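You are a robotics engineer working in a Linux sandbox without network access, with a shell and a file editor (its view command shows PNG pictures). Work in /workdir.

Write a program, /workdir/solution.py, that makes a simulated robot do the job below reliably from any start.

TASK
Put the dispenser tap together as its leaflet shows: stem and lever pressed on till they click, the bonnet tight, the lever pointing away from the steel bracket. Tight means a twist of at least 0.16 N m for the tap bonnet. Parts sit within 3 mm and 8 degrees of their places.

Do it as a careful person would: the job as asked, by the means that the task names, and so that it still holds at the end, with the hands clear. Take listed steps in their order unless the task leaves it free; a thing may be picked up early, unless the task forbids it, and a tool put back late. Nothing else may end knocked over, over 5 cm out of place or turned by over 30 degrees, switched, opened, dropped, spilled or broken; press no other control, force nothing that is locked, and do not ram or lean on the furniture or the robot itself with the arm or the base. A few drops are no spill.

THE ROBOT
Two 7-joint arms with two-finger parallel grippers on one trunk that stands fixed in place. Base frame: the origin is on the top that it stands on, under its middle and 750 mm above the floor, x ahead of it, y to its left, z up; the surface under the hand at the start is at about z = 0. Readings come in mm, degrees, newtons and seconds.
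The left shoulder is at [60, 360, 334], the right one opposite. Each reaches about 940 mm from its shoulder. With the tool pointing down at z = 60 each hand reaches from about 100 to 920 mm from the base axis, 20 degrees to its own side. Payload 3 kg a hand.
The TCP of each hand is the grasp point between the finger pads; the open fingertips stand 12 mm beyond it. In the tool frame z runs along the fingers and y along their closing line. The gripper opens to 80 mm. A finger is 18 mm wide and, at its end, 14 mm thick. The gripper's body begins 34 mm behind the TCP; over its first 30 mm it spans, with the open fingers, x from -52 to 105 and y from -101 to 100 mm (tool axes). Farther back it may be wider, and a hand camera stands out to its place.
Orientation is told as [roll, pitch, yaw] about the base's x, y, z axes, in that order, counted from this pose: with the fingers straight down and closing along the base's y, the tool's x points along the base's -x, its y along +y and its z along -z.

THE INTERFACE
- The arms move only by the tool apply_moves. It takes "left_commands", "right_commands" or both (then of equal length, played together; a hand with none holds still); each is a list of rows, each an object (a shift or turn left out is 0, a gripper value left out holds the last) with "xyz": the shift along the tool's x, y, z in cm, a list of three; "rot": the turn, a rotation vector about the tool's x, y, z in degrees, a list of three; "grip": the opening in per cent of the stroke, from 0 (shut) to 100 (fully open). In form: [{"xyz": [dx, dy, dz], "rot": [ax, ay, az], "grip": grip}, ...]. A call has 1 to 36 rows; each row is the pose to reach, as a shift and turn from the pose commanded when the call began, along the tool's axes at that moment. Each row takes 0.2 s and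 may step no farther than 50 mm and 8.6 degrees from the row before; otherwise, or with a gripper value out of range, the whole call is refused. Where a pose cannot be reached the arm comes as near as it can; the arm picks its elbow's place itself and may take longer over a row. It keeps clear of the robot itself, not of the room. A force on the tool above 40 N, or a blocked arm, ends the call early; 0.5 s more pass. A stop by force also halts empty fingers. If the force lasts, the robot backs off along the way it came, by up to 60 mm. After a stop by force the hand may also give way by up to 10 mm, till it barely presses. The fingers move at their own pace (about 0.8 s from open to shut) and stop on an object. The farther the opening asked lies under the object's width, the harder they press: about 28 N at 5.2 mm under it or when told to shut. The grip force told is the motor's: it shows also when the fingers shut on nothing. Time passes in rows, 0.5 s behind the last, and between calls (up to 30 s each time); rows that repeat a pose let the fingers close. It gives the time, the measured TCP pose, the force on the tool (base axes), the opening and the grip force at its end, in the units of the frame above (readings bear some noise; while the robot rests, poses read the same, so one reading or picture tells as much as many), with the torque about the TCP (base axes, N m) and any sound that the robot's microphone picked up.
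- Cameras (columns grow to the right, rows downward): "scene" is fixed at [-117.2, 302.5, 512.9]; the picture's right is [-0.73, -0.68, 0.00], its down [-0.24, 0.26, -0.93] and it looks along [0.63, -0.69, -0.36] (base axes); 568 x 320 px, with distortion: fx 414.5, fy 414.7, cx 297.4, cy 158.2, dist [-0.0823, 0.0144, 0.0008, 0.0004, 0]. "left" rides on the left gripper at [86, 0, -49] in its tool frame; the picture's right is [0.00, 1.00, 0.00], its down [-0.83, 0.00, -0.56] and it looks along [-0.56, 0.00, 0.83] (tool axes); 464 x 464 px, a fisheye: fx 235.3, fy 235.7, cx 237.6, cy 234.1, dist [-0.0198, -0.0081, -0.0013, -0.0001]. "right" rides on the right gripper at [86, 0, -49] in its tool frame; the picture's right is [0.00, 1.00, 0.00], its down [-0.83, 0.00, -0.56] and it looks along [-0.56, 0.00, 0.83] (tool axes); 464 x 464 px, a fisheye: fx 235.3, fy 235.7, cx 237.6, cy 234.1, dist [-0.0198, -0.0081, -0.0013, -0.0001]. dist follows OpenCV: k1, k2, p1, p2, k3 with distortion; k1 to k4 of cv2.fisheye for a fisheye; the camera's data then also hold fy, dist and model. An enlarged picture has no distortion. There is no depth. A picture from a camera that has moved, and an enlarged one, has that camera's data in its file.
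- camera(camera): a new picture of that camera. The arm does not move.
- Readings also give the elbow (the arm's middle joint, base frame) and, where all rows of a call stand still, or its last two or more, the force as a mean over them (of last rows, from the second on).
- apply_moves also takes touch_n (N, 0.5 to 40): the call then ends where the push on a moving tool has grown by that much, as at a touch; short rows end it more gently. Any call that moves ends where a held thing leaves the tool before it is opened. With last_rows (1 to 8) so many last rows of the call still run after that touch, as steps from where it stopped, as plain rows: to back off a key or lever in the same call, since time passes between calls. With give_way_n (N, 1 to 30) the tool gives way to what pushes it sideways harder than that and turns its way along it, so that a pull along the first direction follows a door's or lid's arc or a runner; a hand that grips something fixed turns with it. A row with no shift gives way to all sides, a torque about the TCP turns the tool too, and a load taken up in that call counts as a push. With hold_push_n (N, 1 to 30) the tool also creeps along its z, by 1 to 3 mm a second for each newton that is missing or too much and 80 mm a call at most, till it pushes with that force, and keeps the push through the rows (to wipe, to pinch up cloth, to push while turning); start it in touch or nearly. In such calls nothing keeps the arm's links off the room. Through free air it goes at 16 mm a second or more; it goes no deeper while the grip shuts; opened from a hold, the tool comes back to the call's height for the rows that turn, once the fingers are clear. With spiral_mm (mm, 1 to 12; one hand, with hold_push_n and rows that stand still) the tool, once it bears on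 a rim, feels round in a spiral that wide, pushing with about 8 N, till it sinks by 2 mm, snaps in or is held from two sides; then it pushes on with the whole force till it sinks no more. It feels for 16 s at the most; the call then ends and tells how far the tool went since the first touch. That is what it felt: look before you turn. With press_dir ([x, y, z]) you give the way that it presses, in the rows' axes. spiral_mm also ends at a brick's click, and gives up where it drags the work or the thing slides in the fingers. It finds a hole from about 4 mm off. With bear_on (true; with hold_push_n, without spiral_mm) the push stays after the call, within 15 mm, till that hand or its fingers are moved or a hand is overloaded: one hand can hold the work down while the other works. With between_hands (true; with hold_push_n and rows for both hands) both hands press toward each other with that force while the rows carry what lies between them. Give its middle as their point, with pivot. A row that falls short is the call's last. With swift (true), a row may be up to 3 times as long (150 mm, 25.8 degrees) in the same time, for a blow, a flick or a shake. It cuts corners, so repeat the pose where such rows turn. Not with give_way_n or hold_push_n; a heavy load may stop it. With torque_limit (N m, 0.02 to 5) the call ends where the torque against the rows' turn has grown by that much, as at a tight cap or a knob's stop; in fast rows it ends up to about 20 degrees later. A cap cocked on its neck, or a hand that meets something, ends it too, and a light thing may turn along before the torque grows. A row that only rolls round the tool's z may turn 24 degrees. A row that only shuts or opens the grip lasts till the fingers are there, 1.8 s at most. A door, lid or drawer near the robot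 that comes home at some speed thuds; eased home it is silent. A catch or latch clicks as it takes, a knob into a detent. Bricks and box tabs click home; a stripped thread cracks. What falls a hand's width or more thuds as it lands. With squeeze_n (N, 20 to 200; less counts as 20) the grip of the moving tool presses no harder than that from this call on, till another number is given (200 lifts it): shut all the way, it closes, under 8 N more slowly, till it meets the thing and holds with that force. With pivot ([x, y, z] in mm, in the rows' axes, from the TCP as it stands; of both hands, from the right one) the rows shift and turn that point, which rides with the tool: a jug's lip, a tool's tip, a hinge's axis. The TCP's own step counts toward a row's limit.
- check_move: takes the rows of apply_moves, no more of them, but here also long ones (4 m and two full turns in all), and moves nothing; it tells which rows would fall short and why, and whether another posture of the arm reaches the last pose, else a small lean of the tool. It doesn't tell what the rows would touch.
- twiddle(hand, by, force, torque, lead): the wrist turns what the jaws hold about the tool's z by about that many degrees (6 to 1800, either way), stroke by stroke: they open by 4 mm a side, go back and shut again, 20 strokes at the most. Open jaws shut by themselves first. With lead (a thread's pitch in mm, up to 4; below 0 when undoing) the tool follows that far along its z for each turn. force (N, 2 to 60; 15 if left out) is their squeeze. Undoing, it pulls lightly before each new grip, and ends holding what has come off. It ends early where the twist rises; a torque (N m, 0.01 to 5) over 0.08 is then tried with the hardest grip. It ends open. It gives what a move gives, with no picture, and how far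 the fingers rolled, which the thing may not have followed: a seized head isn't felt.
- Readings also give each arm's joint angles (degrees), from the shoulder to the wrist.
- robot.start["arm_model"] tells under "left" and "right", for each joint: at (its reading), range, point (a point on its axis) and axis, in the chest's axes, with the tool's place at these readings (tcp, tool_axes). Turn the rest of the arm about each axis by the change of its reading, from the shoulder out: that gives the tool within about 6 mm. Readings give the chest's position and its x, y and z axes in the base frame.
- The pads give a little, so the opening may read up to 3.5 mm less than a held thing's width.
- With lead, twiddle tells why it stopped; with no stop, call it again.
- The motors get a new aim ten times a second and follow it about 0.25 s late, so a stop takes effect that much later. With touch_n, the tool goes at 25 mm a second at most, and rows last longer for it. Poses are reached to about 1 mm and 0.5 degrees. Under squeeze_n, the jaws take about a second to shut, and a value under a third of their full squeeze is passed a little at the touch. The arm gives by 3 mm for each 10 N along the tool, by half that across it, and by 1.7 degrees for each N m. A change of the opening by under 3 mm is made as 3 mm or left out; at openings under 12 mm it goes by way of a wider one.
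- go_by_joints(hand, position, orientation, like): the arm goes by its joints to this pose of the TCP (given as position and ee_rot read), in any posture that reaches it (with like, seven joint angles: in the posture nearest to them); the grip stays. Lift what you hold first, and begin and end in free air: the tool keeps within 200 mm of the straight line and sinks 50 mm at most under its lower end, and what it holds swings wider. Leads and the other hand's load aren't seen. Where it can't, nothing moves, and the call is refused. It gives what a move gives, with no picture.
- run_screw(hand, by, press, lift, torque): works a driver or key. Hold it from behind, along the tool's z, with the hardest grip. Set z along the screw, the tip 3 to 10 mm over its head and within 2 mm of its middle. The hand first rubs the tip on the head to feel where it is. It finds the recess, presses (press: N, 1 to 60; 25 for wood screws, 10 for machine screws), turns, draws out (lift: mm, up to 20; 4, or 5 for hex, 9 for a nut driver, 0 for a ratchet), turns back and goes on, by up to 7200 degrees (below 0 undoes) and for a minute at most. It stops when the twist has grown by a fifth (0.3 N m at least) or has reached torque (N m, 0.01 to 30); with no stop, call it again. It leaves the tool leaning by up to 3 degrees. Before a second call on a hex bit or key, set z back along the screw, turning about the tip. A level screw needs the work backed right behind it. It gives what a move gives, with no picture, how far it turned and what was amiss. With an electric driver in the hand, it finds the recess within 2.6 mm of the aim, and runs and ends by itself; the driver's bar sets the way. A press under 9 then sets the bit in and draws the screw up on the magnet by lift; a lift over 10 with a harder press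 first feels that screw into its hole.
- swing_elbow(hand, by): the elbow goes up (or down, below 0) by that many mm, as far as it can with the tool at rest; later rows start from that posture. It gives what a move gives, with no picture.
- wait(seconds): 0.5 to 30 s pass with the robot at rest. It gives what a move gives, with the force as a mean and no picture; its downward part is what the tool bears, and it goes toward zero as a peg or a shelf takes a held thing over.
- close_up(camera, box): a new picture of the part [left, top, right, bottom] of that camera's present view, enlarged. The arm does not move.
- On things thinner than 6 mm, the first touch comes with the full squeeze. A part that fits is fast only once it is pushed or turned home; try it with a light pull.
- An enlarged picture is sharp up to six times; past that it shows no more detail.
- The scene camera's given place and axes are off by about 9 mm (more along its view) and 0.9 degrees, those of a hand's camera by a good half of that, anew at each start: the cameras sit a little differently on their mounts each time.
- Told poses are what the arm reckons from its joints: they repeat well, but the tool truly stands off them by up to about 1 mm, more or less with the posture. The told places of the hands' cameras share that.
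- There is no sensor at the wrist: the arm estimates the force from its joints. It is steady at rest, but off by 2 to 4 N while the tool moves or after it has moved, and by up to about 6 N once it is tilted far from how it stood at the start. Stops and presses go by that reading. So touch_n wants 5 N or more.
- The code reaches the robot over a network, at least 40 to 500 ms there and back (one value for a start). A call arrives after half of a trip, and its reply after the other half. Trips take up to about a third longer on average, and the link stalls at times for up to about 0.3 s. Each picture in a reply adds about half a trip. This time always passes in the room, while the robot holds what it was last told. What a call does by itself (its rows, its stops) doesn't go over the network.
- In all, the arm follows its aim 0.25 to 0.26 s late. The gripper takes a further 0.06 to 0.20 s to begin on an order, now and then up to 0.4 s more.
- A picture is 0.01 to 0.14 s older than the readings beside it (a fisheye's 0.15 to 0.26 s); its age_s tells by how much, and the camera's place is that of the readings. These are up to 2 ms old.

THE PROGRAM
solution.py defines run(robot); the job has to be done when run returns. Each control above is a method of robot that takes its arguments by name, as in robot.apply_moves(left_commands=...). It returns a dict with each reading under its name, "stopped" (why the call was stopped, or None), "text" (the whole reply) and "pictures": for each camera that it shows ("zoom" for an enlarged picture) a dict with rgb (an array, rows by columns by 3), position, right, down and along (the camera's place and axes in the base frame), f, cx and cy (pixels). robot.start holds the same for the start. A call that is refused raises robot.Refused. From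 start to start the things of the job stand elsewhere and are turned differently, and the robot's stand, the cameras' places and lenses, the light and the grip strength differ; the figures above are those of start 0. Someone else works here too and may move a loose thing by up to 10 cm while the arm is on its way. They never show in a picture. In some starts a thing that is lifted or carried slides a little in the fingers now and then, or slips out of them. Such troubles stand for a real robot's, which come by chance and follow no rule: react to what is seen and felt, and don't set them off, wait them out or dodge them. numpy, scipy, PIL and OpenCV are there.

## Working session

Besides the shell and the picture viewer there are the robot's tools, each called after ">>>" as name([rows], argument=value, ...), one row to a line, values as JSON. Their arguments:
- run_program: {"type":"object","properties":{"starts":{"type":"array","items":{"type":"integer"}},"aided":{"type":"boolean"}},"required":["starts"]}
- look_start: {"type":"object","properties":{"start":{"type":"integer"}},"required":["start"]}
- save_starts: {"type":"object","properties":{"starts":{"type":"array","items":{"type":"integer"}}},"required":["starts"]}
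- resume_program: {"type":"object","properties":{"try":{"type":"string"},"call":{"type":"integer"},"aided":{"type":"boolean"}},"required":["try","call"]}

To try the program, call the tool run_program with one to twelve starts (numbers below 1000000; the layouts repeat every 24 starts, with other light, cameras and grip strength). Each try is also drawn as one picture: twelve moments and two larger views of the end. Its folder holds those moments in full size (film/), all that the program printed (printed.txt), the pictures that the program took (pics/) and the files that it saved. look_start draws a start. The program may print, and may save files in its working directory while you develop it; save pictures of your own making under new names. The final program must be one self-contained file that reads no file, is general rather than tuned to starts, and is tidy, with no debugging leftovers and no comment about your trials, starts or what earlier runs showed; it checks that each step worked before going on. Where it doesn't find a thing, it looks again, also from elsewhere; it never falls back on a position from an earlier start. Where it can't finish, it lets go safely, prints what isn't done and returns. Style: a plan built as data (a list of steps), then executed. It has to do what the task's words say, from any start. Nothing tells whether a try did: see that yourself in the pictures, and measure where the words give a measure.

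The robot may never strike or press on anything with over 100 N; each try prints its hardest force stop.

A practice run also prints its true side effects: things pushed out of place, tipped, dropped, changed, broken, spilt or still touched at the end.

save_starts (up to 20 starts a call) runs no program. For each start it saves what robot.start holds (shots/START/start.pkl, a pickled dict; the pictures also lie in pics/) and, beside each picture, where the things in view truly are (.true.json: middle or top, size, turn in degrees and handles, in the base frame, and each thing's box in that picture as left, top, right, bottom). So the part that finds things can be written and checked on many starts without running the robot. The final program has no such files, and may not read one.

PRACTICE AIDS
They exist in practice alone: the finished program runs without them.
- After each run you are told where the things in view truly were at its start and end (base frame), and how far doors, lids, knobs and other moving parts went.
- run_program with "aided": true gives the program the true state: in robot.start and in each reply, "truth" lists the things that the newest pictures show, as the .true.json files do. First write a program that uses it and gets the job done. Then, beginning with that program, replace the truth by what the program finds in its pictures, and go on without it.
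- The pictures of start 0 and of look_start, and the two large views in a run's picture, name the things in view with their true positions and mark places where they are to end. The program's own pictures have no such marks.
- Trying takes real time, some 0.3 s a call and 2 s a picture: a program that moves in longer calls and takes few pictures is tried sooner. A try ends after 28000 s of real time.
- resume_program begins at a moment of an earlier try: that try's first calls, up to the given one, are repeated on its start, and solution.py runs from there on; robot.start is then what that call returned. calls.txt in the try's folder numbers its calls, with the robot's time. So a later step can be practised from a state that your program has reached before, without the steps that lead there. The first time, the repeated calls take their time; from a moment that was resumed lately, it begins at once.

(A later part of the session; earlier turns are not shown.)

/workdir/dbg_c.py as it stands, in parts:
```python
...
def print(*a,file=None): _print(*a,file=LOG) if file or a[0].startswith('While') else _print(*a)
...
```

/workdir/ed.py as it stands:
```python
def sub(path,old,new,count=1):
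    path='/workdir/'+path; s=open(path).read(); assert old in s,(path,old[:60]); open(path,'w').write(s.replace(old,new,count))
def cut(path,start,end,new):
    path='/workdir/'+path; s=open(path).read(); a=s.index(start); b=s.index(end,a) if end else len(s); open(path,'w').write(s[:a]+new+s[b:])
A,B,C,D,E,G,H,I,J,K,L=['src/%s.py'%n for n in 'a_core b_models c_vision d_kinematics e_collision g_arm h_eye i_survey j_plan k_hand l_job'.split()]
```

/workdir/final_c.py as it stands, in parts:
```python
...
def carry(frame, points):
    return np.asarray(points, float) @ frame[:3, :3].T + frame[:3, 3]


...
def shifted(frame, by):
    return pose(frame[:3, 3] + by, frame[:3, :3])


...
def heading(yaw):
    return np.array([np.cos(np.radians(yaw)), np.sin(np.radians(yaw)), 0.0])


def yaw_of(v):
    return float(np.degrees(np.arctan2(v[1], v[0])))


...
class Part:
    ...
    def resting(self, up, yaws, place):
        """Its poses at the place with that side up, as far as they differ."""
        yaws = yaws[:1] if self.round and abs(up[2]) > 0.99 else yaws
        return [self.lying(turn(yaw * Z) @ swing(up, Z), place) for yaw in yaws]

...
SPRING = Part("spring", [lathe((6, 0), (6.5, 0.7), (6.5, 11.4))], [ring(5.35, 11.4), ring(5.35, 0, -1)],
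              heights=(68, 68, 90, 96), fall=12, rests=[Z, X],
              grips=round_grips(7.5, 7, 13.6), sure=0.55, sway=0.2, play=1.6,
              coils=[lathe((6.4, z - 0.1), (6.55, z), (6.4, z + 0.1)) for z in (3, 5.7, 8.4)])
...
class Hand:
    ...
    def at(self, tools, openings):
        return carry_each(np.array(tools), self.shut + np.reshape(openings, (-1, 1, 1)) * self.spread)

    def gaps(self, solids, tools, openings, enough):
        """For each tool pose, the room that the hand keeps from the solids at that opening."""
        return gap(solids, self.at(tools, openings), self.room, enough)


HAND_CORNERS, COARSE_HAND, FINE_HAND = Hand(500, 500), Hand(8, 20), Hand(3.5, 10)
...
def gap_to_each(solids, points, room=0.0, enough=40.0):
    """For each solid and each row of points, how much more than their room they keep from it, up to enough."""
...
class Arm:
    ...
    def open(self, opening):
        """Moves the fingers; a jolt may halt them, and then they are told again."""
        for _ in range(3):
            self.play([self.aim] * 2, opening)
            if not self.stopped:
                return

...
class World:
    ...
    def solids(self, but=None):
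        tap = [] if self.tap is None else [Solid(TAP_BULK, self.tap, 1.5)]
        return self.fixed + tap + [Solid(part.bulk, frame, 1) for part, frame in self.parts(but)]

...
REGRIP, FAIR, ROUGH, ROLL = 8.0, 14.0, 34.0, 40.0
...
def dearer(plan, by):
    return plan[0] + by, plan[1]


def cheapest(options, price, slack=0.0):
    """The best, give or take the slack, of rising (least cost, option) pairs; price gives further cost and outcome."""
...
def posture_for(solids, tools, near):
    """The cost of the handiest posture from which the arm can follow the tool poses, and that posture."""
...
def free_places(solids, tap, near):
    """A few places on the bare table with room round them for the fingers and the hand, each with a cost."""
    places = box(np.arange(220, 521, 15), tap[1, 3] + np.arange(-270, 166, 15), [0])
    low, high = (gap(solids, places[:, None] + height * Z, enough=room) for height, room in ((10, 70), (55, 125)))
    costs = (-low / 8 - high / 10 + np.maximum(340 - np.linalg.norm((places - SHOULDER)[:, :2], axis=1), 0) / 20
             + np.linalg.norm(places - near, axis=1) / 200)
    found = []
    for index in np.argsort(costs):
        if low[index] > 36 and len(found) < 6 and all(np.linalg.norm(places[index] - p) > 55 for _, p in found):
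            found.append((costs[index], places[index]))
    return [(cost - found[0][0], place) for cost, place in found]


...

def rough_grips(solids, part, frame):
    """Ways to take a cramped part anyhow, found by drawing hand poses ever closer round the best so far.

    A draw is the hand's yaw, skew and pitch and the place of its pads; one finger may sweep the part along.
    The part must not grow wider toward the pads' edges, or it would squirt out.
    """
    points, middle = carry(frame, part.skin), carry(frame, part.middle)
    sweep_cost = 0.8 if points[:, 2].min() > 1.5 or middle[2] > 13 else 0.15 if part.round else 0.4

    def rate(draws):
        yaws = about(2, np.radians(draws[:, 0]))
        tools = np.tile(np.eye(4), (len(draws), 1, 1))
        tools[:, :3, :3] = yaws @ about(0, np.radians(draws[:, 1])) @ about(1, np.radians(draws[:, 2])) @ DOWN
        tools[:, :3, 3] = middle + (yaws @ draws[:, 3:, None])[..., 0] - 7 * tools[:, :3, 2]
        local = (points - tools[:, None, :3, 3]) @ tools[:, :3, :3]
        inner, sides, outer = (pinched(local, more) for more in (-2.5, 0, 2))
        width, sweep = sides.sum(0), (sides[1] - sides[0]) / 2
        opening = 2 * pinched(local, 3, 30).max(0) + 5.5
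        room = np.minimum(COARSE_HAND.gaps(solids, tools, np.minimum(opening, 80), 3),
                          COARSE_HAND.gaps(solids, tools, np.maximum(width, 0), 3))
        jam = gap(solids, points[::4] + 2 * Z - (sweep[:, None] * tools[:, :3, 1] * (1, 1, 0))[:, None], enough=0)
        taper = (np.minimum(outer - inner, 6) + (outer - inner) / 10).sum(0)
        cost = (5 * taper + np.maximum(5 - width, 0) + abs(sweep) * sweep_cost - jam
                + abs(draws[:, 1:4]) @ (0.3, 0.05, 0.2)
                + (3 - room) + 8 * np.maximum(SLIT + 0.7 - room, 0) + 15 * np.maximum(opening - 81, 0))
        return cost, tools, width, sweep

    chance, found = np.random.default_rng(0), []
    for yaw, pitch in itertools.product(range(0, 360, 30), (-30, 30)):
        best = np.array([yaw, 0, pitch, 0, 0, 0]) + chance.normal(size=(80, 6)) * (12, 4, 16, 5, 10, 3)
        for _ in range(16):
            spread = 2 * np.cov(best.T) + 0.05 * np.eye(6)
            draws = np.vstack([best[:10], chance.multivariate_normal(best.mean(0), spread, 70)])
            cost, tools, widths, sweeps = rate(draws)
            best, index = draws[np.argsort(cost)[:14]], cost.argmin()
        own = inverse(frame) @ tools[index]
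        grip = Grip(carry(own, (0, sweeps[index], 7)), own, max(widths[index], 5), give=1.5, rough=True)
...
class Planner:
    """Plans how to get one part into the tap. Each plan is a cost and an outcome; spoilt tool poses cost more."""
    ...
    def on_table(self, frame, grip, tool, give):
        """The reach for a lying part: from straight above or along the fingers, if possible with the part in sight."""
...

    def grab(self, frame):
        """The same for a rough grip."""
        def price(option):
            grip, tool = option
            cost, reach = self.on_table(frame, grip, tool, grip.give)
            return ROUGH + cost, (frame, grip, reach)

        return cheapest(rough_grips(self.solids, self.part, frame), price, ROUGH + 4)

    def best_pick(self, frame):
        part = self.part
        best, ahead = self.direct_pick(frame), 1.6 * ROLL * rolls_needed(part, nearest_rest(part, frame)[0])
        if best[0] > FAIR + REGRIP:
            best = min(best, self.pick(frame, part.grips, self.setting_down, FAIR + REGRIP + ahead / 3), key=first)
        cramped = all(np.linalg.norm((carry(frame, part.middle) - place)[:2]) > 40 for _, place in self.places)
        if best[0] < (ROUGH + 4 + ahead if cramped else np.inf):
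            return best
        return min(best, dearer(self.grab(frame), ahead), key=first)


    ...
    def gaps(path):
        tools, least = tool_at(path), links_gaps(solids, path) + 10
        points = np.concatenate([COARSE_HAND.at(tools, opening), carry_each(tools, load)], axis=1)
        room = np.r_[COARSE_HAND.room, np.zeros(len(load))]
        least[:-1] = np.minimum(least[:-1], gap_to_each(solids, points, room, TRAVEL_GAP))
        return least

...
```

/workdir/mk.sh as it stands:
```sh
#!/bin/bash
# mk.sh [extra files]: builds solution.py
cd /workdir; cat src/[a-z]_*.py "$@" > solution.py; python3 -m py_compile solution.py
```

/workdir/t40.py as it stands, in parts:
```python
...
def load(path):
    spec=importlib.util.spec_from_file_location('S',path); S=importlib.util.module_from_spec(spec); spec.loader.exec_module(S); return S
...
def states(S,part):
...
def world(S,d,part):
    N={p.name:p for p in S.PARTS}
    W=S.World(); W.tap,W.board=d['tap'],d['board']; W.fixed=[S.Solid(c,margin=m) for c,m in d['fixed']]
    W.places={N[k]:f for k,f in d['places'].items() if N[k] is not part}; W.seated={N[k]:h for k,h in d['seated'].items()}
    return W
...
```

```bash
cd /workdir && sed -n 120,200p src/a_core.py; cat > t43.py <<'EOF'
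# offline: parts displaced by up to 10 cm, near the wall or the leaflet
from t40 import *
import os
S=load(sys.argv[1]); q=np.array([0,17,17,150,140,-19,0.])
if not os.path.exists('cases43.pkl'):
    cases=[]; total=0; rng=np.random.default_rng(0)
    for part in S.PARTS:
        st=states(S,part)
        for lay,d in sorted(st.items()):
            if part.name not in d['places']: continue
            W=world(S,d,part); f0=d['places'][part.name]; m=S.carry(f0,part.middle); n=0
            for _ in range(200):
                p=m*(1,1,0)+S.heading(rng.uniform(0,360))*rng.uniform(30,100)
                f=part.resting(part.rests[0],[rng.uniform(0,360)],p)[0]
                pts=S.carry(f,part.skin)[None]
                g=S.gap_to_each(W.solids()[1:],pts,enough=200)[:,0]
                if g.min()<8: continue
                total+=1; n+=1
                cases.append((part.name,lay,f,g.min(),g[0],g[1]))
                if n==12: break
    pickle.dump(cases,open('cases43.pkl','wb')); print(total)
cases=pickle.load(open('cases43.pkl','rb')); N={p.name:p for p in S.PARTS}; ST={p:states(S,p) for p in S.PARTS}
sel=eval(sys.argv[2])
for i in sel:
    name,lay,f,g,gw,gl=cases[i]; part=N[name]; W=world(S,ST[part][lay],part); W.places[part]=f; t=time.process_time()
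    c,plan=S.Planner(W,part,q,[]).best_pick(f)
    print(i,name,'L%d'%lay,S.carry(f,part.middle)[:2],'gap %.0f wall %.0f leaf %.0f'%(g,gw,gl),'cost %.0f'%c,'NOPICK' if plan is None else 'rough' if plan[1].rough else 'ok','%.0fs'%(time.process_time()-t),flush=True)
EOF
python3 t43.py final_c.py "[0]"
```

```text
def skin(spacing, *clouds):
    """Points spread over the faces of convex solids."""
    points = []
    for cloud in clouds:
        for a, b, c in cloud[ConvexHull(cloud).simplices]:
            count = int(3 * max(np.linalg.norm(e) for e in (b - a, c - b, a - c)) / spacing) + 1
            u, v = np.array([(i, j) for i in range(count + 1) for j in range(count + 1 - i)]).T / count
            points.append(a + np.outer(u, b - a) + np.outer(v, c - a))
    corners = np.vstack(clouds)
    points = np.vstack(points)
    return np.vstack([corners, points[np.unique((points / spacing).round(), axis=0, return_index=True)[1]]])


class Shape:
    """A union of convex solids, each given by points, with samples along its edges; the last few show only close up."""

    def __init__(self, *clouds, spacing=None, fine=0):
        self.clouds, self.coarse = [np.asarray(c, float) for c in clouds], len(clouds) - fine
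        self.points = np.vstack(self.clouds)
        hulls = [ConvexHull(c) for c in self.clouds]
        self.planes = [np.unique(h.equations.round(4) + 0.0, axis=0) for h in hulls]
        if spacing:
            self._sample_edges(hulls, spacing)

    def _sample_edges(self, hulls, spacing):
        rows = []
        for index, hull in enumerate(hulls):
            for face, neighbours in enumerate(hull.neighbors):
                for k, other in enumerate(neighbours):
                    n1, n2 = hull.equations[face, :3], hull.equations[other, :3]
                    if other < face or n1 @ n2 > 0.99999:
                        continue
                    a, b = hull.points[np.delete(hull.simplices[face], k)]
                    length = np.linalg.norm(b - a)
                    count = int(np.ceil(length / spacing))
                    rows += [[*(a + (b - a) * (i + 0.5) / count), *((b - a) / length), *n1, *n2,
                              length / count, index] for i in range(count)]
        rows = np.array(rows)
        self.at, self.along, self.n1, self.n2 = (rows[:, i:i + 3] for i in (0, 3, 6, 9))
        self.length, self.owner = rows[:, 12], rows[:, 13]
        self.sharp = (self.n1 * self.n2).sum(1) < 0.88

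    def distance(self, points):
        """A lower bound on each point's distance from the shape; below zero inside."""
        return np.min([(points @ p[:, :3].T + p[:, 3]).max(-1) for p in self.planes], axis=0)

    def hides(self, eye, points, owner=None):
        """Which of the points cannot be seen from the eye."""
        hidden = np.zeros(len(points), bool)
        for index, p in enumerate(self.planes):
            start = p[:, :3] @ eye + p[:, 3] + 0.02
            slope = (points - eye) @ p[:, :3].T
            t = -start / np.where(abs(slope) < 1e-9, 1e-9, slope)
            enter = np.where(slope < 0, t, 0).max(1)
            leave = np.where(slope >= 0, t, 1).min(1)
            cut = enter < np.minimum(leave, 1)
            hidden |= cut if owner is None else cut & (owner != index)
        return hidden

    def seen(self, view, frame):
        """Points, directions and lengths of the edges that the view should show of it at that pose."""
        eye = carry(inverse(frame), view.eye)
        front1, front2 = ((normals * (eye - self.at)).sum(1) > 0 for normals in (self.n1, self.n2))
        large = (self.owner < self.coarse) | (view.scale(frame[:3, 3]) > 4)
        shown = np.flatnonzero(((front1 != front2) | (self.sharp & front1)) & large)
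        shown = shown[~self.hides(eye, self.at[shown], self.owner[shown])]
        shown = shown[view.shows(carry(frame, self.at[shown]))]
        return self.at[shown], self.along[shown], self.length[shown]
1417
0 seal cup L0 [ 253.8 -576.8] gap 57 wall 57 leaf 200 cost 8 ok 2s
```

```bash
cd /workdir && python3 - <<'EOF'
import pickle,numpy as np
c=pickle.load(open('cases43.pkl','rb'))
g=np.array([x[3:] for x in c])
hard=[i for i,x in enumerate(c) if x[3]<30 or (x[4]<60 or x[5]<60)]
print(len(c),len(hard),(g[:,1]<60).sum(),(g[:,2]<60).sum())
pickle.dump(hard,open('hard43.pkl','wb'))
EOF
export OMP_NUM_THREADS=1 OPENBLAS_NUM_THREADS=1
(python3 t43.py final_c.py "pickle.load(open('hard43.pkl','rb'))[0::2]" > o43a.txt &
python3 t43.py final_c.py "pickle.load(open('hard43.pkl','rb'))[1::2]" > o43b.txt; wait) & sleep 570; wc -l o43a.txt o43b.txt; grep -h NOPICK o43a.txt o43b.txt
```

```text
1417 1041 304 411
  128 o43a.txt
  119 o43b.txt
  247 total
286 seal cup L23 [ 484.7 -509.4] gap 18 wall 28 leaf 18 cost inf NOPICK 14s
```

```bash
cd /workdir && sleep 575; cat o43a.txt o43b.txt | wc -l; grep -h NOPICK o43a.txt o43b.txt
```

```text
390
505 stem L18 [ 591.8 -516. ] gap 24 wall 24 leaf 67 cost inf NOPICK 15s
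507 stem L18 [ 567.  -508.1] gap 30 wall 30 leaf 54 cost inf NOPICK 15s
286 seal cup L23 [ 484.7 -509.4] gap 18 wall 28 leaf 18 cost inf NOPICK 14s
378 stem L7 [ 351.8 -527.8] gap 12 wall 12 leaf 117 cost inf NOPICK 15s
508 stem L18 [ 552.5 -520.5] gap 20 wall 20 leaf 69 cost inf NOPICK 15s
514 stem L18 [ 492.1 -523.3] gap 11 wall 11 leaf 64 cost inf NOPICK 16s
```

```bash
cd /workdir && sleep 575; cat o43a.txt o43b.txt | wc -l; grep -h NOPICK o43a.txt o43b.txt
```

```text
853
505 stem L18 [ 591.8 -516. ] gap 24 wall 24 leaf 67 cost inf NOPICK 15s
507 stem L18 [ 567.  -508.1] gap 30 wall 30 leaf 54 cost inf NOPICK 15s
771 spring L16 [ 509.  -497.8] gap 11 wall 42 leaf 11 cost inf NOPICK 13s
923 bonnet L4 [ 160.  -492.7] gap 35 wall 35 leaf 200 cost inf NOPICK 12s
995 bonnet L10 [ 167.7 -488.2] gap 37 wall 37 leaf 200 cost inf NOPICK 13s
286 seal cup L23 [ 484.7 -509.4] gap 18 wall 28 leaf 18 cost inf NOPICK 14s
378 stem L7 [ 351.8 -527.8] gap 12 wall 12 leaf 117 cost inf NOPICK 15s
508 stem L18 [ 552.5 -520.5] gap 20 wall 20 leaf 69 cost inf NOPICK 15s
514 stem L18 [ 492.1 -523.3] gap 11 wall 11 leaf 64 cost inf NOPICK 16s
857 spring L23 [ 408.2 -261.6] gap 17 wall 200 leaf 26 cost inf NOPICK 19s
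```

```bash
cd /workdir && sleep 575; cat o43a.txt o43b.txt | wc -l; grep -h NOPICK o43a.txt o43b.txt
```

```text
1041
505 stem L18 [ 591.8 -516. ] gap 24 wall 24 leaf 67 cost inf NOPICK 15s
507 stem L18 [ 567.  -508.1] gap 30 wall 30 leaf 54 cost inf NOPICK 15s
771 spring L16 [ 509.  -497.8] gap 11 wall 42 leaf 11 cost inf NOPICK 13s
923 bonnet L4 [ 160.  -492.7] gap 35 wall 35 leaf 200 cost inf NOPICK 12s
995 bonnet L10 [ 167.7 -488.2] gap 37 wall 37 leaf 200 cost inf NOPICK 13s
286 seal cup L23 [ 484.7 -509.4] gap 18 wall 28 leaf 18 cost inf NOPICK 14s
378 stem L7 [ 351.8 -527.8] gap 12 wall 12 leaf 117 cost inf NOPICK 15s
508 stem L18 [ 552.5 -520.5] gap 20 wall 20 leaf 69 cost inf NOPICK 15s
514 stem L18 [ 492.1 -523.3] gap 11 wall 11 leaf 64 cost inf NOPICK 16s
857 spring L23 [ 408.2 -261.6] gap 17 wall 200 leaf 26 cost inf NOPICK 19s
1289 lever L12 [ 202.9 -517.4] gap 13 wall 13 leaf 200 cost inf NOPICK 12s
```

```bash
cd /workdir && cat o43a.txt o43b.txt | grep -c rough; cat > t44.py <<'EOF'
from t40 import *
S=load(sys.argv[1]); q=np.array([0,17,17,150,140,-19,0.])
cases=pickle.load(open('cases43.pkl','rb')); N={p.name:p for p in S.PARTS}; ST={p:states(S,p) for p in S.PARTS}
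for i in eval(sys.argv[2]):
    name,lay,f,g,gw,gl=cases[i]; part=N[name]; W=world(S,ST[part][lay],part); W.places[part]=f
    P=S.Planner(W,part,q,[])
    print(i,name,'L%d'%lay,S.carry(f,part.middle)[:2],'az %.0f'%S.yaw_of(f[:3,2]),'gap %.0f wall %.0f leaf %.0f'%(g,gw,gl))
    for c,(grip,tool) in S.rough_grips(P.solids,part,f)[:5]:
        r=P.on_table(f,grip,tool,grip.give)
        gg=S.gap_to_each(P.solids,S.FINE_HAND.at([tool],[grip.width+10]),S.FINE_HAND.room,20)[:,0]
        pc=S.posture_for(P.solids,[S.shifted(tool,S.Z*20),tool],q)[0]
        print('  %.1f'%c,tool[:3,3],'z',tool[:3,2].round(2).tolist(),'y',tool[:3,1].round(2).tolist(),'w %.0f'%grip.width,'reach %.0f post %.0f'%(r[0],pc),gg[:3],gg.argmin(),'%.1f'%gg.min())
EOF
OMP_NUM_THREADS=1 python3 t44.py final_c.py "[505,507,771,923,995,286,378,508,514,857,1289]"
```

```text
135
505 stem L18 [ 591.8 -516. ] az 14 gap 24 wall 24 leaf 67
507 stem L18 [ 567.  -508.1] az -154 gap 30 wall 30 leaf 54
771 spring L16 [ 509.  -497.8] az 0 gap 11 wall 42 leaf 11
  49.3 [ 483.  -486.2   15.7] z [0.07, -0.09, -0.99] y [0.85, -0.51, 0.11] w 13 reach inf post 0 [-0.2 -3.1 -5.7] 2 -5.7
  49.4 [ 487.8 -485.1   16.2] z [0.09, -0.05, -0.99] y [0.86, -0.5, 0.1] w 13 reach inf post 1 [ 0.6 -3.3 -7.2] 2 -7.2
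  57.4 [ 478.5 -506.1   12.1] z [0.48, -0.61, -0.64] y [-0.81, -0.59, -0.04] w 13 reach inf post 4 [-3.1 -3.6 -4. ] 2 -4.0
923 bonnet L4 [ 160.  -492.7] az 0 gap 35 wall 35 leaf 200
  8.7 [ 178.6 -488.2   18.9] z [-0.08, 0.01, -1.0] y [1.0, 0.01, -0.08] w 36 reach inf post inf [ 2.9  1.4 20. ] 1 1.4
  14.3 [ 178.  -489.6   18.2] z [-0.08, 0.0, -1.0] y [1.0, -0.0, -0.08] w 36 reach inf post inf [ 2.5  0.6 20. ] 4 0.4
  14.6 [ 179.  -491.    19.2] z [-0.07, -0.02, -1.0] y [1.0, 0.02, -0.07] w 36 reach inf post inf [ 3.5  0.3 20. ] 1 0.3
  19.5 [ 178.3 -489.6   18.6] z [-0.08, 0.01, -1.0] y [1.0, -0.02, -0.08] w 36 reach inf post inf [ 2.6 -0.1 20. ] 1 -0.1
  21.6 [ 166.  -489.    25.1] z [-0.28, -0.01, -0.96] y [0.96, -0.01, -0.28] w 32 reach inf post inf [ 2.4  2.1 20. ] 1 2.1
995 bonnet L10 [ 167.7 -488.2] az 0 gap 37 wall 37 leaf 200
  5.4 [ 187.3 -486.1   17.6] z [-0.03, 0.0, -1.0] y [1.0, 0.05, -0.03] w 36 reach inf post inf [ 3.7  1.8 20. ] 1 1.8
  5.4 [ 186.2 -487.    18.1] z [-0.02, -0.0, -1.0] y [1.0, 0.05, -0.02] w 36 reach inf post inf [ 4.6  1.2 20. ] 4 1.1
  6.0 [ 187.1 -483.3   19.9] z [-0.04, 0.02, -1.0] y [1.0, 0.05, -0.04] w 36 reach inf post inf [ 5.3  2.7 20. ] 4 2.6
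  7.2 [ 186.4 -487.9   17.9] z [-0.06, -0.02, -1.0] y [1.0, 0.04, -0.06] w 36 reach inf post inf [ 2.7  1.2 20. ] 1 1.2
  8.7 [ 186.1 -482.6   19.2] z [-0.09, 0.02, -1.0] y [0.99, 0.08, -0.09] w 36 reach inf post inf [ 3.   3.6 20. ] 4 1.4
286 seal cup L23 [ 484.7 -509.4] az 0 gap 18 wall 28 leaf 18
378 stem L7 [ 351.8 -527.8] az 15 gap 12 wall 12 leaf 117
  18.5 [ 340.4 -514.3   14.6] z [-0.15, -0.39, -0.91] y [0.94, -0.35, -0.0] w 30 reach inf post 1 [ 0.1  0.2 20. ] 0 0.1
  24.7 [ 344.9 -515.7   14.3] z [-0.12, -0.4, -0.91] y [0.95, -0.3, 0.01] w 31 reach inf post 1 [-0.3 -0.6 20. ] 1 -0.6
  27.5 [ 368.7 -518.6   14.1] z [0.03, -0.42, -0.91] y [1.0, 0.08, 0.0] w 39 reach inf post 0 [-0.3 -1.  20. ] 1 -1.0
  28.9 [ 355.9 -516.7   14.1] z [-0.07, -0.4, -0.91] y [0.99, -0.13, -0.01] w 32 reach inf post 1 [-0.7 -0.7 20. ] 0 -0.7
  30.2 [ 350.3 -517.1   15.9] z [-0.12, -0.41, -0.9] y [0.98, -0.17, -0.05] w 32 reach inf post 1 [-0.3 -0.7 20. ] 1 -0.7
508 stem L18 [ 552.5 -520.5] az 170 gap 20 wall 20 leaf 69
514 stem L18 [ 492.1 -523.3] az 37 gap 11 wall 11 leaf 64
  22.3 [ 474.5 -515.1   15. ] z [-0.02, -0.39, -0.92] y [1.0, -0.06, 0.01] w 29 reach inf post 1 [ 0.4 -0.1 -3.6] 2 -3.6
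  24.3 [ 456.8 -526.6   18.8] z [-0.08, -0.57, -0.82] y [0.99, -0.16, 0.01] w 15 reach inf post 1 [ 0.6  0.4 -2. ] 2 -2.0
  26.1 [ 473.8 -515.    14. ] z [0.0, -0.37, -0.93] y [1.0, -0.02, 0.01] w 30 reach inf post 0 [-0.7 -0.8 -0.8] 2 -0.8
  26.3 [ 476.5 -514.9   14.3] z [-0.02, -0.39, -0.92] y [1.0, -0.07, 0.01] w 29 reach inf post 1 [-0.5 -0.6 -3.8] 2 -3.8
  28.1 [ 477.1 -514.6   14.3] z [-0.01, -0.39, -0.92] y [1.0, -0.04, 0.0] w 30 reach inf post 1 [-0.2  0.1 -4.5] 2 -4.5
857 spring L23 [ 408.2 -261.6] az 0 gap 17 wall 200 leaf 26
  3.0 [ 406.  -271.    20.3] z [-0.02, 0.02, -1.0] y [0.26, 0.97, 0.02] w 13 reach inf post 1 [ 7. 20.  2.] 8 -5.8
  3.3 [ 405.3 -271.8   19.7] z [-0.02, 0.05, -1.0] y [0.28, 0.96, 0.04] w 13 reach inf post 1 [ 5.5 20.   2.3] 8 -5.3
  3.6 [ 405.6 -271.9   19.5] z [-0.03, 0.04, -1.0] y [0.25, 0.97, 0.03] w 13 reach inf post 1 [ 5.6 20.   1.7] 8 -6.0
  3.6 [ 404.  -271.7   20. ] z [-0.05, 0.04, -1.0] y [0.27, 0.96, 0.02] w 13 reach inf post 0 [ 6.2 20.   2. ] 8 -6.2
  5.4 [ 410.2 -266.5   19.4] z [0.06, 0.1, -0.99] y [0.23, 0.97, 0.11] w 13 reach inf post 1 [ 3.6 20.   2.4] 8 -5.5
1289 lever L12 [ 202.9 -517.4] az -15 gap 13 wall 13 leaf 200
  32.3 [ 207.1 -513.1   15.1] z [-0.42, -0.65, -0.63] y [-0.86, 0.51, 0.05] w 51 reach inf post 9 [-0.7 -1.3 20. ] 4 -1.8
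  33.0 [ 207.1 -512.8   15.7] z [-0.43, -0.65, -0.63] y [-0.85, 0.52, 0.06] w 50 reach inf post 9 [-0.7 -1.2 20. ] 1 -1.2
  33.2 [ 214.9 -517.8   14.5] z [-0.17, -0.46, -0.87] y [0.95, -0.33, -0.01] w 52 reach inf post 3 [-0.5 -1.3 20. ] 8 -1.6
  34.0 [ 206.6 -513.3   15.1] z [-0.42, -0.64, -0.64] y [-0.86, 0.52, 0.05] w 51 reach inf post 9 [-0.6 -1.9 20. ] 1 -1.9
  34.1 [ 206.8 -512.6   15.3] z [-0.43, -0.64, -0.64] y [-0.85, 0.52, 0.05] w 50 reach inf post 9 [-0.7 -1.2 20. ] 4 -1.3
```

```bash
cd /workdir && cp -r src src_v7 && python3 - <<'EOF'
from ed import *
sub(J,'''def rough_grips(solids, part, frame):''','''def rough_grips(solids, part, frame, hand, chance):''')
sub(J,'''        room = np.minimum(COARSE_HAND.gaps(solids, tools, np.minimum(opening, 80), 3),
                          COARSE_HAND.gaps(solids, tools, np.maximum(width, 0), 3))''','''        room = np.minimum(hand.gaps(solids, tools, np.minimum(opening, 80), 3),
                          hand.gaps(solids, tools, np.maximum(width, 0), 3))''')
sub(J,'''    chance, found = np.random.default_rng(0), []
''','''    found = []
''')
sub(J,'''    def grab(self, frame):
        """The same for a rough grip."""''','''    def grab(self, frame, hand):
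        """The same for a rough grip, sought with that model of the hand and with new draws at each try."""''')
sub(J,'''        return cheapest(rough_grips(self.solids, self.part, frame), price, ROUGH + 4)''','''        chance = np.random.default_rng(len(self.world.taken_from[self.part]))
        return cheapest(rough_grips(self.solids, self.part, frame, hand, chance), price, ROUGH + 4)''')
sub(J,'''        return min(best, dearer(self.grab(frame), ahead), key=first)''','''        best = min(best, dearer(self.grab(frame, COARSE_HAND), ahead), key=first)
        return best if best[0] < np.inf else self.grab(frame, FINE_HAND)''')
EOF
cat src/[a-z]_*.py > cand.py
python3 - <<'EOF'
import pickle,numpy as np
from t40 import *
S=load('final_c.py')
c=pickle.load(open('cases43.pkl','rb'))[:1417]
for x,y in ((473,-627),(476,-630),(490,-620),(474,-629),(480,-627),(473,-634)):
    c.append(('spring',22,S.SPRING.resting(S.Z,[0],(x,y,0))[0],0,0,0))
pickle.dump(c,open('cases43.pkl','wb')); print(len(c), len(S.COARSE_HAND.shut),len(S.FINE_HAND.shut))
EOF
export OMP_NUM_THREADS=1 OPENBLAS_NUM_THREADS=1
python3 t43.py cand.py "[1417,1418,1419,1420,1421,1422,857]" > o1.txt & python3 t43.py cand.py "[771,286,378,514,1289,923]" > o2.txt; wait; cat o1.txt o2.txt
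```

```text
1423 619 2339
1417 spring L22 [ 473. -627.] gap 0 wall 0 leaf 0 cost 61 rough 15s
1418 spring L22 [ 476. -630.] gap 0 wall 0 leaf 0 cost inf NOPICK 62s
1419 spring L22 [ 490. -620.] gap 0 wall 0 leaf 0 cost inf NOPICK 62s
1420 spring L22 [ 474. -629.] gap 0 wall 0 leaf 0 cost 58 rough 62s
1421 spring L22 [ 480. -627.] gap 0 wall 0 leaf 0 cost inf NOPICK 63s
1422 spring L22 [ 473. -634.] gap 0 wall 0 leaf 0 cost 63 rough 14s
857 spring L23 [ 408.2 -261.6] gap 17 wall 200 leaf 26 cost 57 rough 93s
771 spring L16 [ 509.  -497.8] gap 11 wall 42 leaf 11 cost inf NOPICK 63s
286 seal cup L23 [ 484.7 -509.4] gap 18 wall 28 leaf 18 cost inf NOPICK 74s
378 stem L7 [ 351.8 -527.8] gap 12 wall 12 leaf 117 cost 60 rough 73s
514 stem L18 [ 492.1 -523.3] gap 11 wall 11 leaf 64 cost inf NOPICK 72s
1289 lever L12 [ 202.9 -517.4] gap 13 wall 13 leaf 200 cost inf NOPICK 56s
923 bonnet L4 [ 160.  -492.7] gap 35 wall 35 leaf 200 cost inf NOPICK 61s
```

```bash
cd /workdir && ./mk.sh dbg.py && cat tb.sh
```

```text
#!/bin/bash
# tb.sh RUN : troubles per start
for d in /workdir/runs/$(printf %03d $1)_start*; do f=$d/log.txt
echo "== ${d##*start} picks $(grep -c '^PICK' $f) rough $(grep -c ' rough ' $f) laid $(grep -c '^LAY_DOWN' $f) sunk $(grep -c '^SUNK' $f) refused $(grep -c '^REFUSED' $f) tw $(grep '^TWIST' $f | tail -2 | cut -c6- | tr -d '\n') $(grep '^END' $f)"
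grep -h "^While\|CRASH\|thud\|passed its limit\|blocked\|changed by as much" $f | sed 's/  */ /g; s/While trying to //; s/\[[-0-9,]*\] F.*STOP//' | cut -c1-150
done
```

>>> run_program(starts=[190,199])

```text
start 190: the program ran to its end; ended at 747 s after 508 calls; force stops 0; side effects: none; picture: runs/055_start190/film.png
truly, at the start (base frame, mm): seal cup middle [425.0, -309.0, 10.0], turned 1.0 degrees; tap spring middle [420.0, -616.0, 6.0], turned 156.0 degrees; valve stem middle [437.0, -502.0, 6.0], turned -36.0 degrees; tap bonnet middle [270.0, -608.0, 10.0], turned -149.0 degrees; blue tap lever middle [327.0, -357.0, 7.0], turned 154.0 degrees; mill spindle middle [403.0, -95.0, 68.0], turned -90.0 degrees; tap parts board middle [348.0, -495.0, 13.0], turned -90.0 degrees; spring collar middle [403.0, -41.0, 18.0], turned -90.0 degrees; dispenser tap leaflet middle [577.0, -336.0, 133.0], turned -86.0 degrees; mill spring middle [403.0, 13.0, 20.0], turned -90.0 degrees; domed nut middle [346.0, -98.0, 23.0], turned -90.0 degrees; thumb nut middle [346.0, -44.0, 21.0], turned -90.0 degrees; grind ring middle [406.0, 67.0, 21.0], turned -90.0 degrees; thumb nut middle [346.0, 9.0, 21.0], turned -90.0 degrees; mill parts board middle [348.0, -15.0, 11.0], turned -90.0 degrees; crank knob middle [290.0, -70.0, 29.0], turned -90.0 degrees
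truly, at the end (base frame, mm): seal cup middle [339.0, -315.0, 56.0], turned -105.0 degrees; tap spring middle [338.0, -316.0, 74.0], turned 123.0 degrees; valve stem middle [339.0, -315.0, 77.0], turned -101.0 degrees; tap bonnet middle [338.0, -315.0, 73.0], turned -105.0 degrees; blue tap lever middle [323.0, -315.0, 93.0], turned -90.0 degrees; mill spindle middle [403.0, -95.0, 68.0], turned -90.0 degrees; domed nut middle [346.0, -98.0, 23.0], turned -90.0 degrees; crank knob middle [290.0, -70.0, 29.0], turned -90.0 degrees; dispenser tap leaflet middle [577.0, -336.0, 133.0], turned -86.0 degrees; hand mill leaflet middle [642.0, 230.0, 133.0], turned -90.0 degrees; thumb nut middle [346.0, -44.0, 21.0], turned -90.0 degrees; spring collar middle [403.0, -41.0, 18.0], turned -90.0 degrees; mill parts board middle [348.0, -15.0, 11.0], turned -90.0 degrees; thumb nut middle [346.0, 9.0, 21.0], turned -90.0 degrees; mill spring middle [403.0, 13.0, 20.0], turned -90.0 degrees; tap parts board middle [348.0, -495.0, 13.0], turned -90.0 degrees
The tap is assembled.

start 199: the program ran to its end; ended at 593 s after 447 calls; force stops 0; side effects: none; picture: runs/055_start199/film.png
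truly, at the start (base frame, mm): seal cup middle [420.0, -335.0, 10.0], turned 109.0 degrees; tap spring middle [440.0, -430.0, 6.0], turned -51.0 degrees; valve stem middle [337.0, -489.0, 6.0], turned 18.0 degrees; tap bonnet middle [414.0, -283.0, 10.0], turned 1.0 degrees; blue tap lever middle [245.0, -448.0, 6.0], turned -140.0 degrees; dispenser tap leaflet middle [608.0, -225.0, 133.0], turned -100.0 degrees; tap parts board middle [348.0, -395.0, 13.0], turned -90.0 degrees; mill spindle middle [403.0, 5.0, 68.0], turned -90.0 degrees; spring collar middle [403.0, 59.0, 18.0], turned -90.0 degrees; domed nut middle [346.0, 2.0, 23.0], turned -90.0 degrees; mill spring middle [403.0, 113.0, 20.0], turned -90.0 degrees; thumb nut middle [346.0, 56.0, 21.0], turned -90.0 degrees; grind ring middle [406.0, 167.0, 21.0], turned -90.0 degrees; mill parts board middle [348.0, 85.0, 11.0], turned -90.0 degrees; thumb nut middle [346.0, 109.0, 21.0], turned -90.0 degrees; crank knob middle [290.0, 30.0, 29.0], turned -90.0 degrees
truly, at the end (base frame, mm): seal cup middle [339.0, -215.0, 56.0], turned 104.0 degrees; tap spring middle [338.0, -215.0, 74.0], turned -20.0 degrees; tap bonnet middle [338.0, -215.0, 73.0], turned 9.0 degrees; blue tap lever middle [323.0, -214.0, 93.0], turned -91.0 degrees; tap parts board middle [348.0, -394.0, 13.0], turned -90.0 degrees; dispenser tap leaflet middle [608.0, -225.0, 133.0], turned -100.0 degrees; hand mill leaflet middle [642.0, 330.0, 133.0], turned -90.0 degrees; mill spindle middle [403.0, 5.0, 68.0], turned -90.0 degrees; domed nut middle [346.0, 2.0, 23.0], turned -90.0 degrees; crank knob middle [290.0, 30.0, 29.0], turned -90.0 degrees; mill case middle [333.0, 300.0, 69.0], turned -90.0 degrees; grind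 ring middle [406.0, 167.0, 21.0], turned -90.0 degrees; mill spring middle [403.0, 113.0, 20.0], turned -90.0 degrees; thumb nut middle [346.0, 56.0, 21.0], turned -90.0 degrees; cone burr middle [342.0, 165.0, 23.0], turned -90.0 degrees; spring collar middle [403.0, 59.0, 18.0], turned -90.0 degrees
The tap is assembled.
```

```bash
cd /workdir && ./tb.sh 55; grep -h "^PICK\|^SURVEY\|spring mid" runs/055_start190/log.txt | cut -c1-200 | head -30; diff <(cut -d' ' -f4 runs/054_start199/calls.txt) <(cut -d' ' -f4 runs/055_start199/calls.txt) | head -20; wc -l runs/05[45]_start199/calls.txt; cat runs/054_start199/printed.txt
```

```text
== 190 picks 7 rough 2 laid 1 sunk 7 refused 3 tw  0.55 0.00 END call 505 cpu 97
#185 t294 ap 3 tou=7 [ 420.5 -613.3 15.2]  stopped in row 3 : the force on the tool changed by as much as was ask 
#228 t360 go [ 378.9 -317.3 202.8]  stopped : the arm was blocked (forearm on something outside); the comm the right forearm leant on something, up to
put the spring over the stem: the arm was stopped on its way
== 199 picks 6 rough 1 laid 1 sunk 7 refused 4 tw  0.40 0.10 END call 443 cpu 74
SURVEY tap [ 338.5 -314.    -0.5] board [ 348.8 -494.1   -1. ] 
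    spring mid [ 422.1 -609.7    6.6] tilt 90.0 az 174 yaw 176.6 
PICK seal cup cost 13 point [ 0.  0. 17.] w 19.8  pitch 10 lean 10 goal [ 426.8 -308.7   23.9] open 29.8 q [ 81.  30. -66. 149.  54.  41. -18.] 4s
PICK stem cost 36 point [-1.9 -0.1 19.2] w 39.36018178011189 rough pitch 172 lean 0 goal [ 437.6 -501.3   15. ] open 49.6 q [ 23.  17. -35. 152.  37.  16. -48.] 16s
PICK stem cost 7 point [ 0.  0. 27.] w 7  pitch 90 lean 8 goal [ 228.5 -222.6   14.2] open 17.0 q [  57.   19.  -29.  153. -150.  -21.  -20.] 1s
PICK spring cost 36 point [7.  0.1 5.7] w 11.424086549015712 rough pitch -104 lean 23 goal [ 422.4 -606.8   20. ] open 21.5 q [ 42.  37. -53. 150.  46.   8.  45.] 14s
  o16 look spring mid [ 419.7 -616.3    5.7] tilt 0.0 az -42 yaw 1.7 sup 0.74 
PICK spring cost 14 point [0.  0.  7.5] w 13.6  pitch -30 lean 30 goal [ 420.7 -612.9   14.9] open 23.6 q [ 36.  36. -57. 151.  -4.   8.  94.] 1s
  o17 look spring mid [ 419.5 -616.2    5.7] tilt 0.0 az -18 yaw -95.9 sup 0.81 
  o18 look spring mid [ 419.4 -617.     5.7] tilt 0.0 az 31 yaw -104.8 sup 0.80 
  o19 held spring mid [ 419.1 -617.     6.1] tilt 0.2 az 165 yaw -105.1 sup 0.81 point [1.2 0.2 7.8] moved [-0.2  0.2 -0.3] [ 0.  0. -0.] 
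  o20 held spring mid [ 337.6 -315.   119.8] tilt 3.0 az -138 yaw -135.2 sup 0.75 point [2.1 0.2 9.6] moved [0.9 0.  1.8] [ 0.  3. -0.] 
  o21 held spring mid [ 337.7 -314.4  111.2] tilt 0.2 az -14 yaw -135.2 sup 0.72 point [ 2.1 -0.1  9.6] moved [-0.  -0.3 -0. ] [ 0. -0. -0.] 
PICK bonnet cost 13 point [0. 0. 8.] w 36  pitch -20 lean 20 goal [ 270.9 -604.9   14.7] open 46.0 q [ 28.  28. -46. 155. 130.   0. -54.] 1s
PICK lever cost 15 point [ 0.  0. 10.] w 17.9  pitch 25 lean 5 goal [ 320.  -369.    21.3] open 41.9 q [ -6.  12.  14. 154. 153. -10.  -0.] 3s
37a38,39
> go_by_joints
> go_by_joints
51,52d52
< go_by_joints
< go_by_joints
69d68
< apply_moves
77,78d75
< go_by_joints
< go_by_joints
93a91,94
> go_by_joints
> go_by_joints
> go_by_joints
> go_by_joints
103c104,105
< apply_moves
---
> go_by_joints
  443 runs/054_start199/calls.txt
  443 runs/055_start199/calls.txt
  886 total
The tap is assembled.
```

View /workdir/runs/054_start199/film.png

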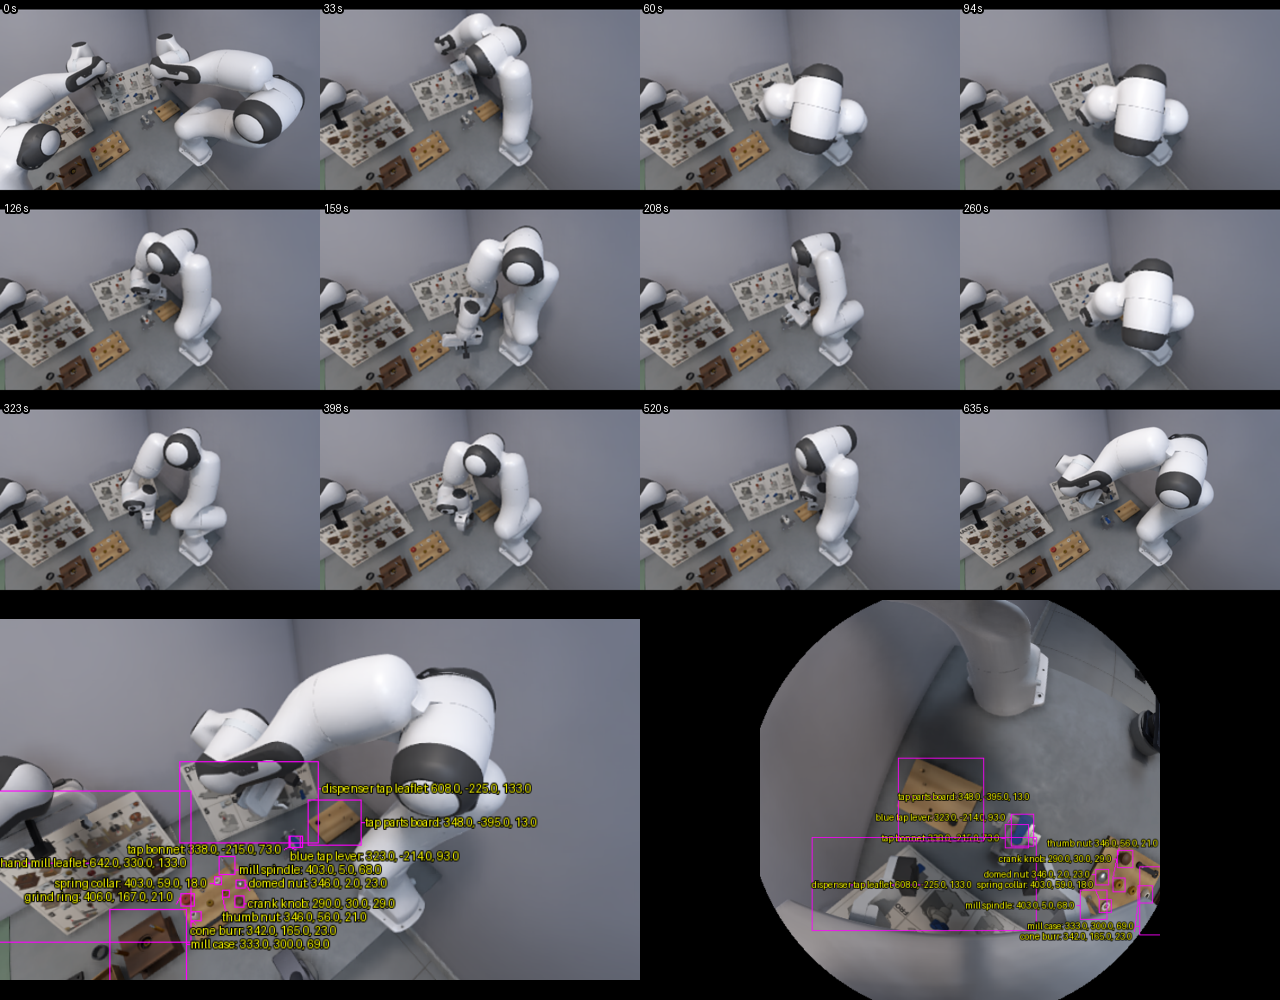

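```bash
cd /workdir && grep -n "#22[2-9] \|#23[0-4] \|REFUSED\|^STEP\|While" runs/055_start190/log.txt | cut -c1-520; grep -l "leant" runs/0[345]*/log.txt; grep -h "leant" runs/0[345]*/log.txt | cut -c1-400
```

```text
1:STEP move the left hand out of the way call 0 cpu 1
5:STEP find the tap and its parts call 3 cpu 1
17:STEP put the seal cup into the body call 34 cpu 18
66:STEP put the stem into the seal cup call 76 cpu 26
117:REFUSED go_by_joints it found no way there; nothing moved [ -2.7 -23.9   7.2 161.6 -62.6  20.6 -14.7]
168:STEP press the stem till it clicks call 165 cpu 55
169:STEP put the spring over the stem call 165 cpu 55
201:REFUSED go_by_joints it found no way there; nothing moved [ -71.7   10.8   91.4  153.7  -25.8   67.4 -130.6]
203:REFUSED go_by_joints it found no way there; nothing moved [ -71.7   10.8   91.4  153.7  -25.8   67.4 -130.6]
232:#222 t349 ap 2  [ 340.2 -313.6   88. ]  F [-2.   0.2 -2. ] 0.17 op 12.5 40   
234:#223 t350 ap 2  [ 340.2 -313.8   88. ]  F [-2.1  0.1 -2.1] 0.19 op 12.5 40   
236:#224 t352 ap 2  [ 340.2 -313.8   87.9]  F [-2.2 -0.1 -2. ] 0.17 op 23.7 0   
237:#225 t354 ap 9  [ 339.6 -314.4  130.6]  F [-0.4  1.  -2.7] 0.05 op 23.7 0   
238:#226 t356 ap 2  [ 339.7 -314.4  130.5]  F [-0.5  0.8 -2.8] 0.05 op 59.5 0   
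239:#227 t358 go   [ 371.5 -307.9  188.2] [-116,36,122,161,-40,59,-183] F [-0.7 -0.8 -1.7] 0.14 op 59.5 0  dev 5  
240:#228 t360 go   [ 378.9 -317.3  202.8] [-122,38,127,162,-42,57,-184] F [-1.4  0.7 -1.1] -0.04 op 59.5 0  dev 36 STOP stopped : the arm was blocked (forearm on something outside); the comm the right forearm leant on something, up to 91 N / hardest press of base, trunk or arm so far: 86 N
241:While trying to put the spring over the stem: the arm was stopped on its way
242:#229 t361 ap 2  [ 378.9 -317.3  202.9]  F [-1.4  0.7 -1.1] -0.05 op 59.5 0   hardest press of base, trunk or arm so far: 86 N
243:#230 t363 go   [ 387.7 -207.   241.3] [-105,41,134,163,-64,56,-167] F [ 0.5 -1.1 -0.4] 0.05 op 59.5 0  dev 5  hardest press of base, trunk or arm so far: 86 N
244:#231 t364 go   [ 453.  -195.2  179.3] [-93,20,110,156,-98,26,-170] F [-0.3  0.4  1.9] -0.01 op 59.5 0  dev 4  hardest press of base, trunk or arm so far: 86 N
245:#232 t366 go   [ 443.7 -266.8  152.5] [-83,-6,86,150,-129,-7,-173] F [ 1.2 -0.8  0.5] -0.15 op 59.5 0  dev 3  hardest press of base, trunk or arm so far: 86 N
246:#233 t368 go   [ 341.1 -316.6  133.1] [-74,-19,79,155,-147,-20,-173] F [ 1.1  0.5 -0.3] -0.01 op 59.5 0  dev 2  hardest press of base, trunk or arm so far: 86 N
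247:#234 t369 ap 2  [ 341.  -317.1  133. ]  F [ 1.1  0.4 -0.2] 0.0 op 59.5 0   hardest press of base, trunk or arm so far: 86 N
250:STEP put the bonnet on the body call 235 cpu 82
311:STEP screw the bonnet tight call 289 cpu 86
492:STEP put the lever on the stem, pointing away from the bracket call 455 cpu 87
548:STEP press the lever till it clicks call 502 cpu 97
549:STEP take the hand away call 502 cpu 97
runs/055_start190/log.txt
#228 t360 go   [ 378.9 -317.3  202.8] [-122,38,127,162,-42,57,-184] F [-1.4  0.7 -1.1] -0.04 op 59.5 0  dev 36 STOP stopped : the arm was blocked (forearm on something outside); the comm the right forearm leant on something, up to 91 N / hardest press of base, trunk or arm so far: 86 N
```

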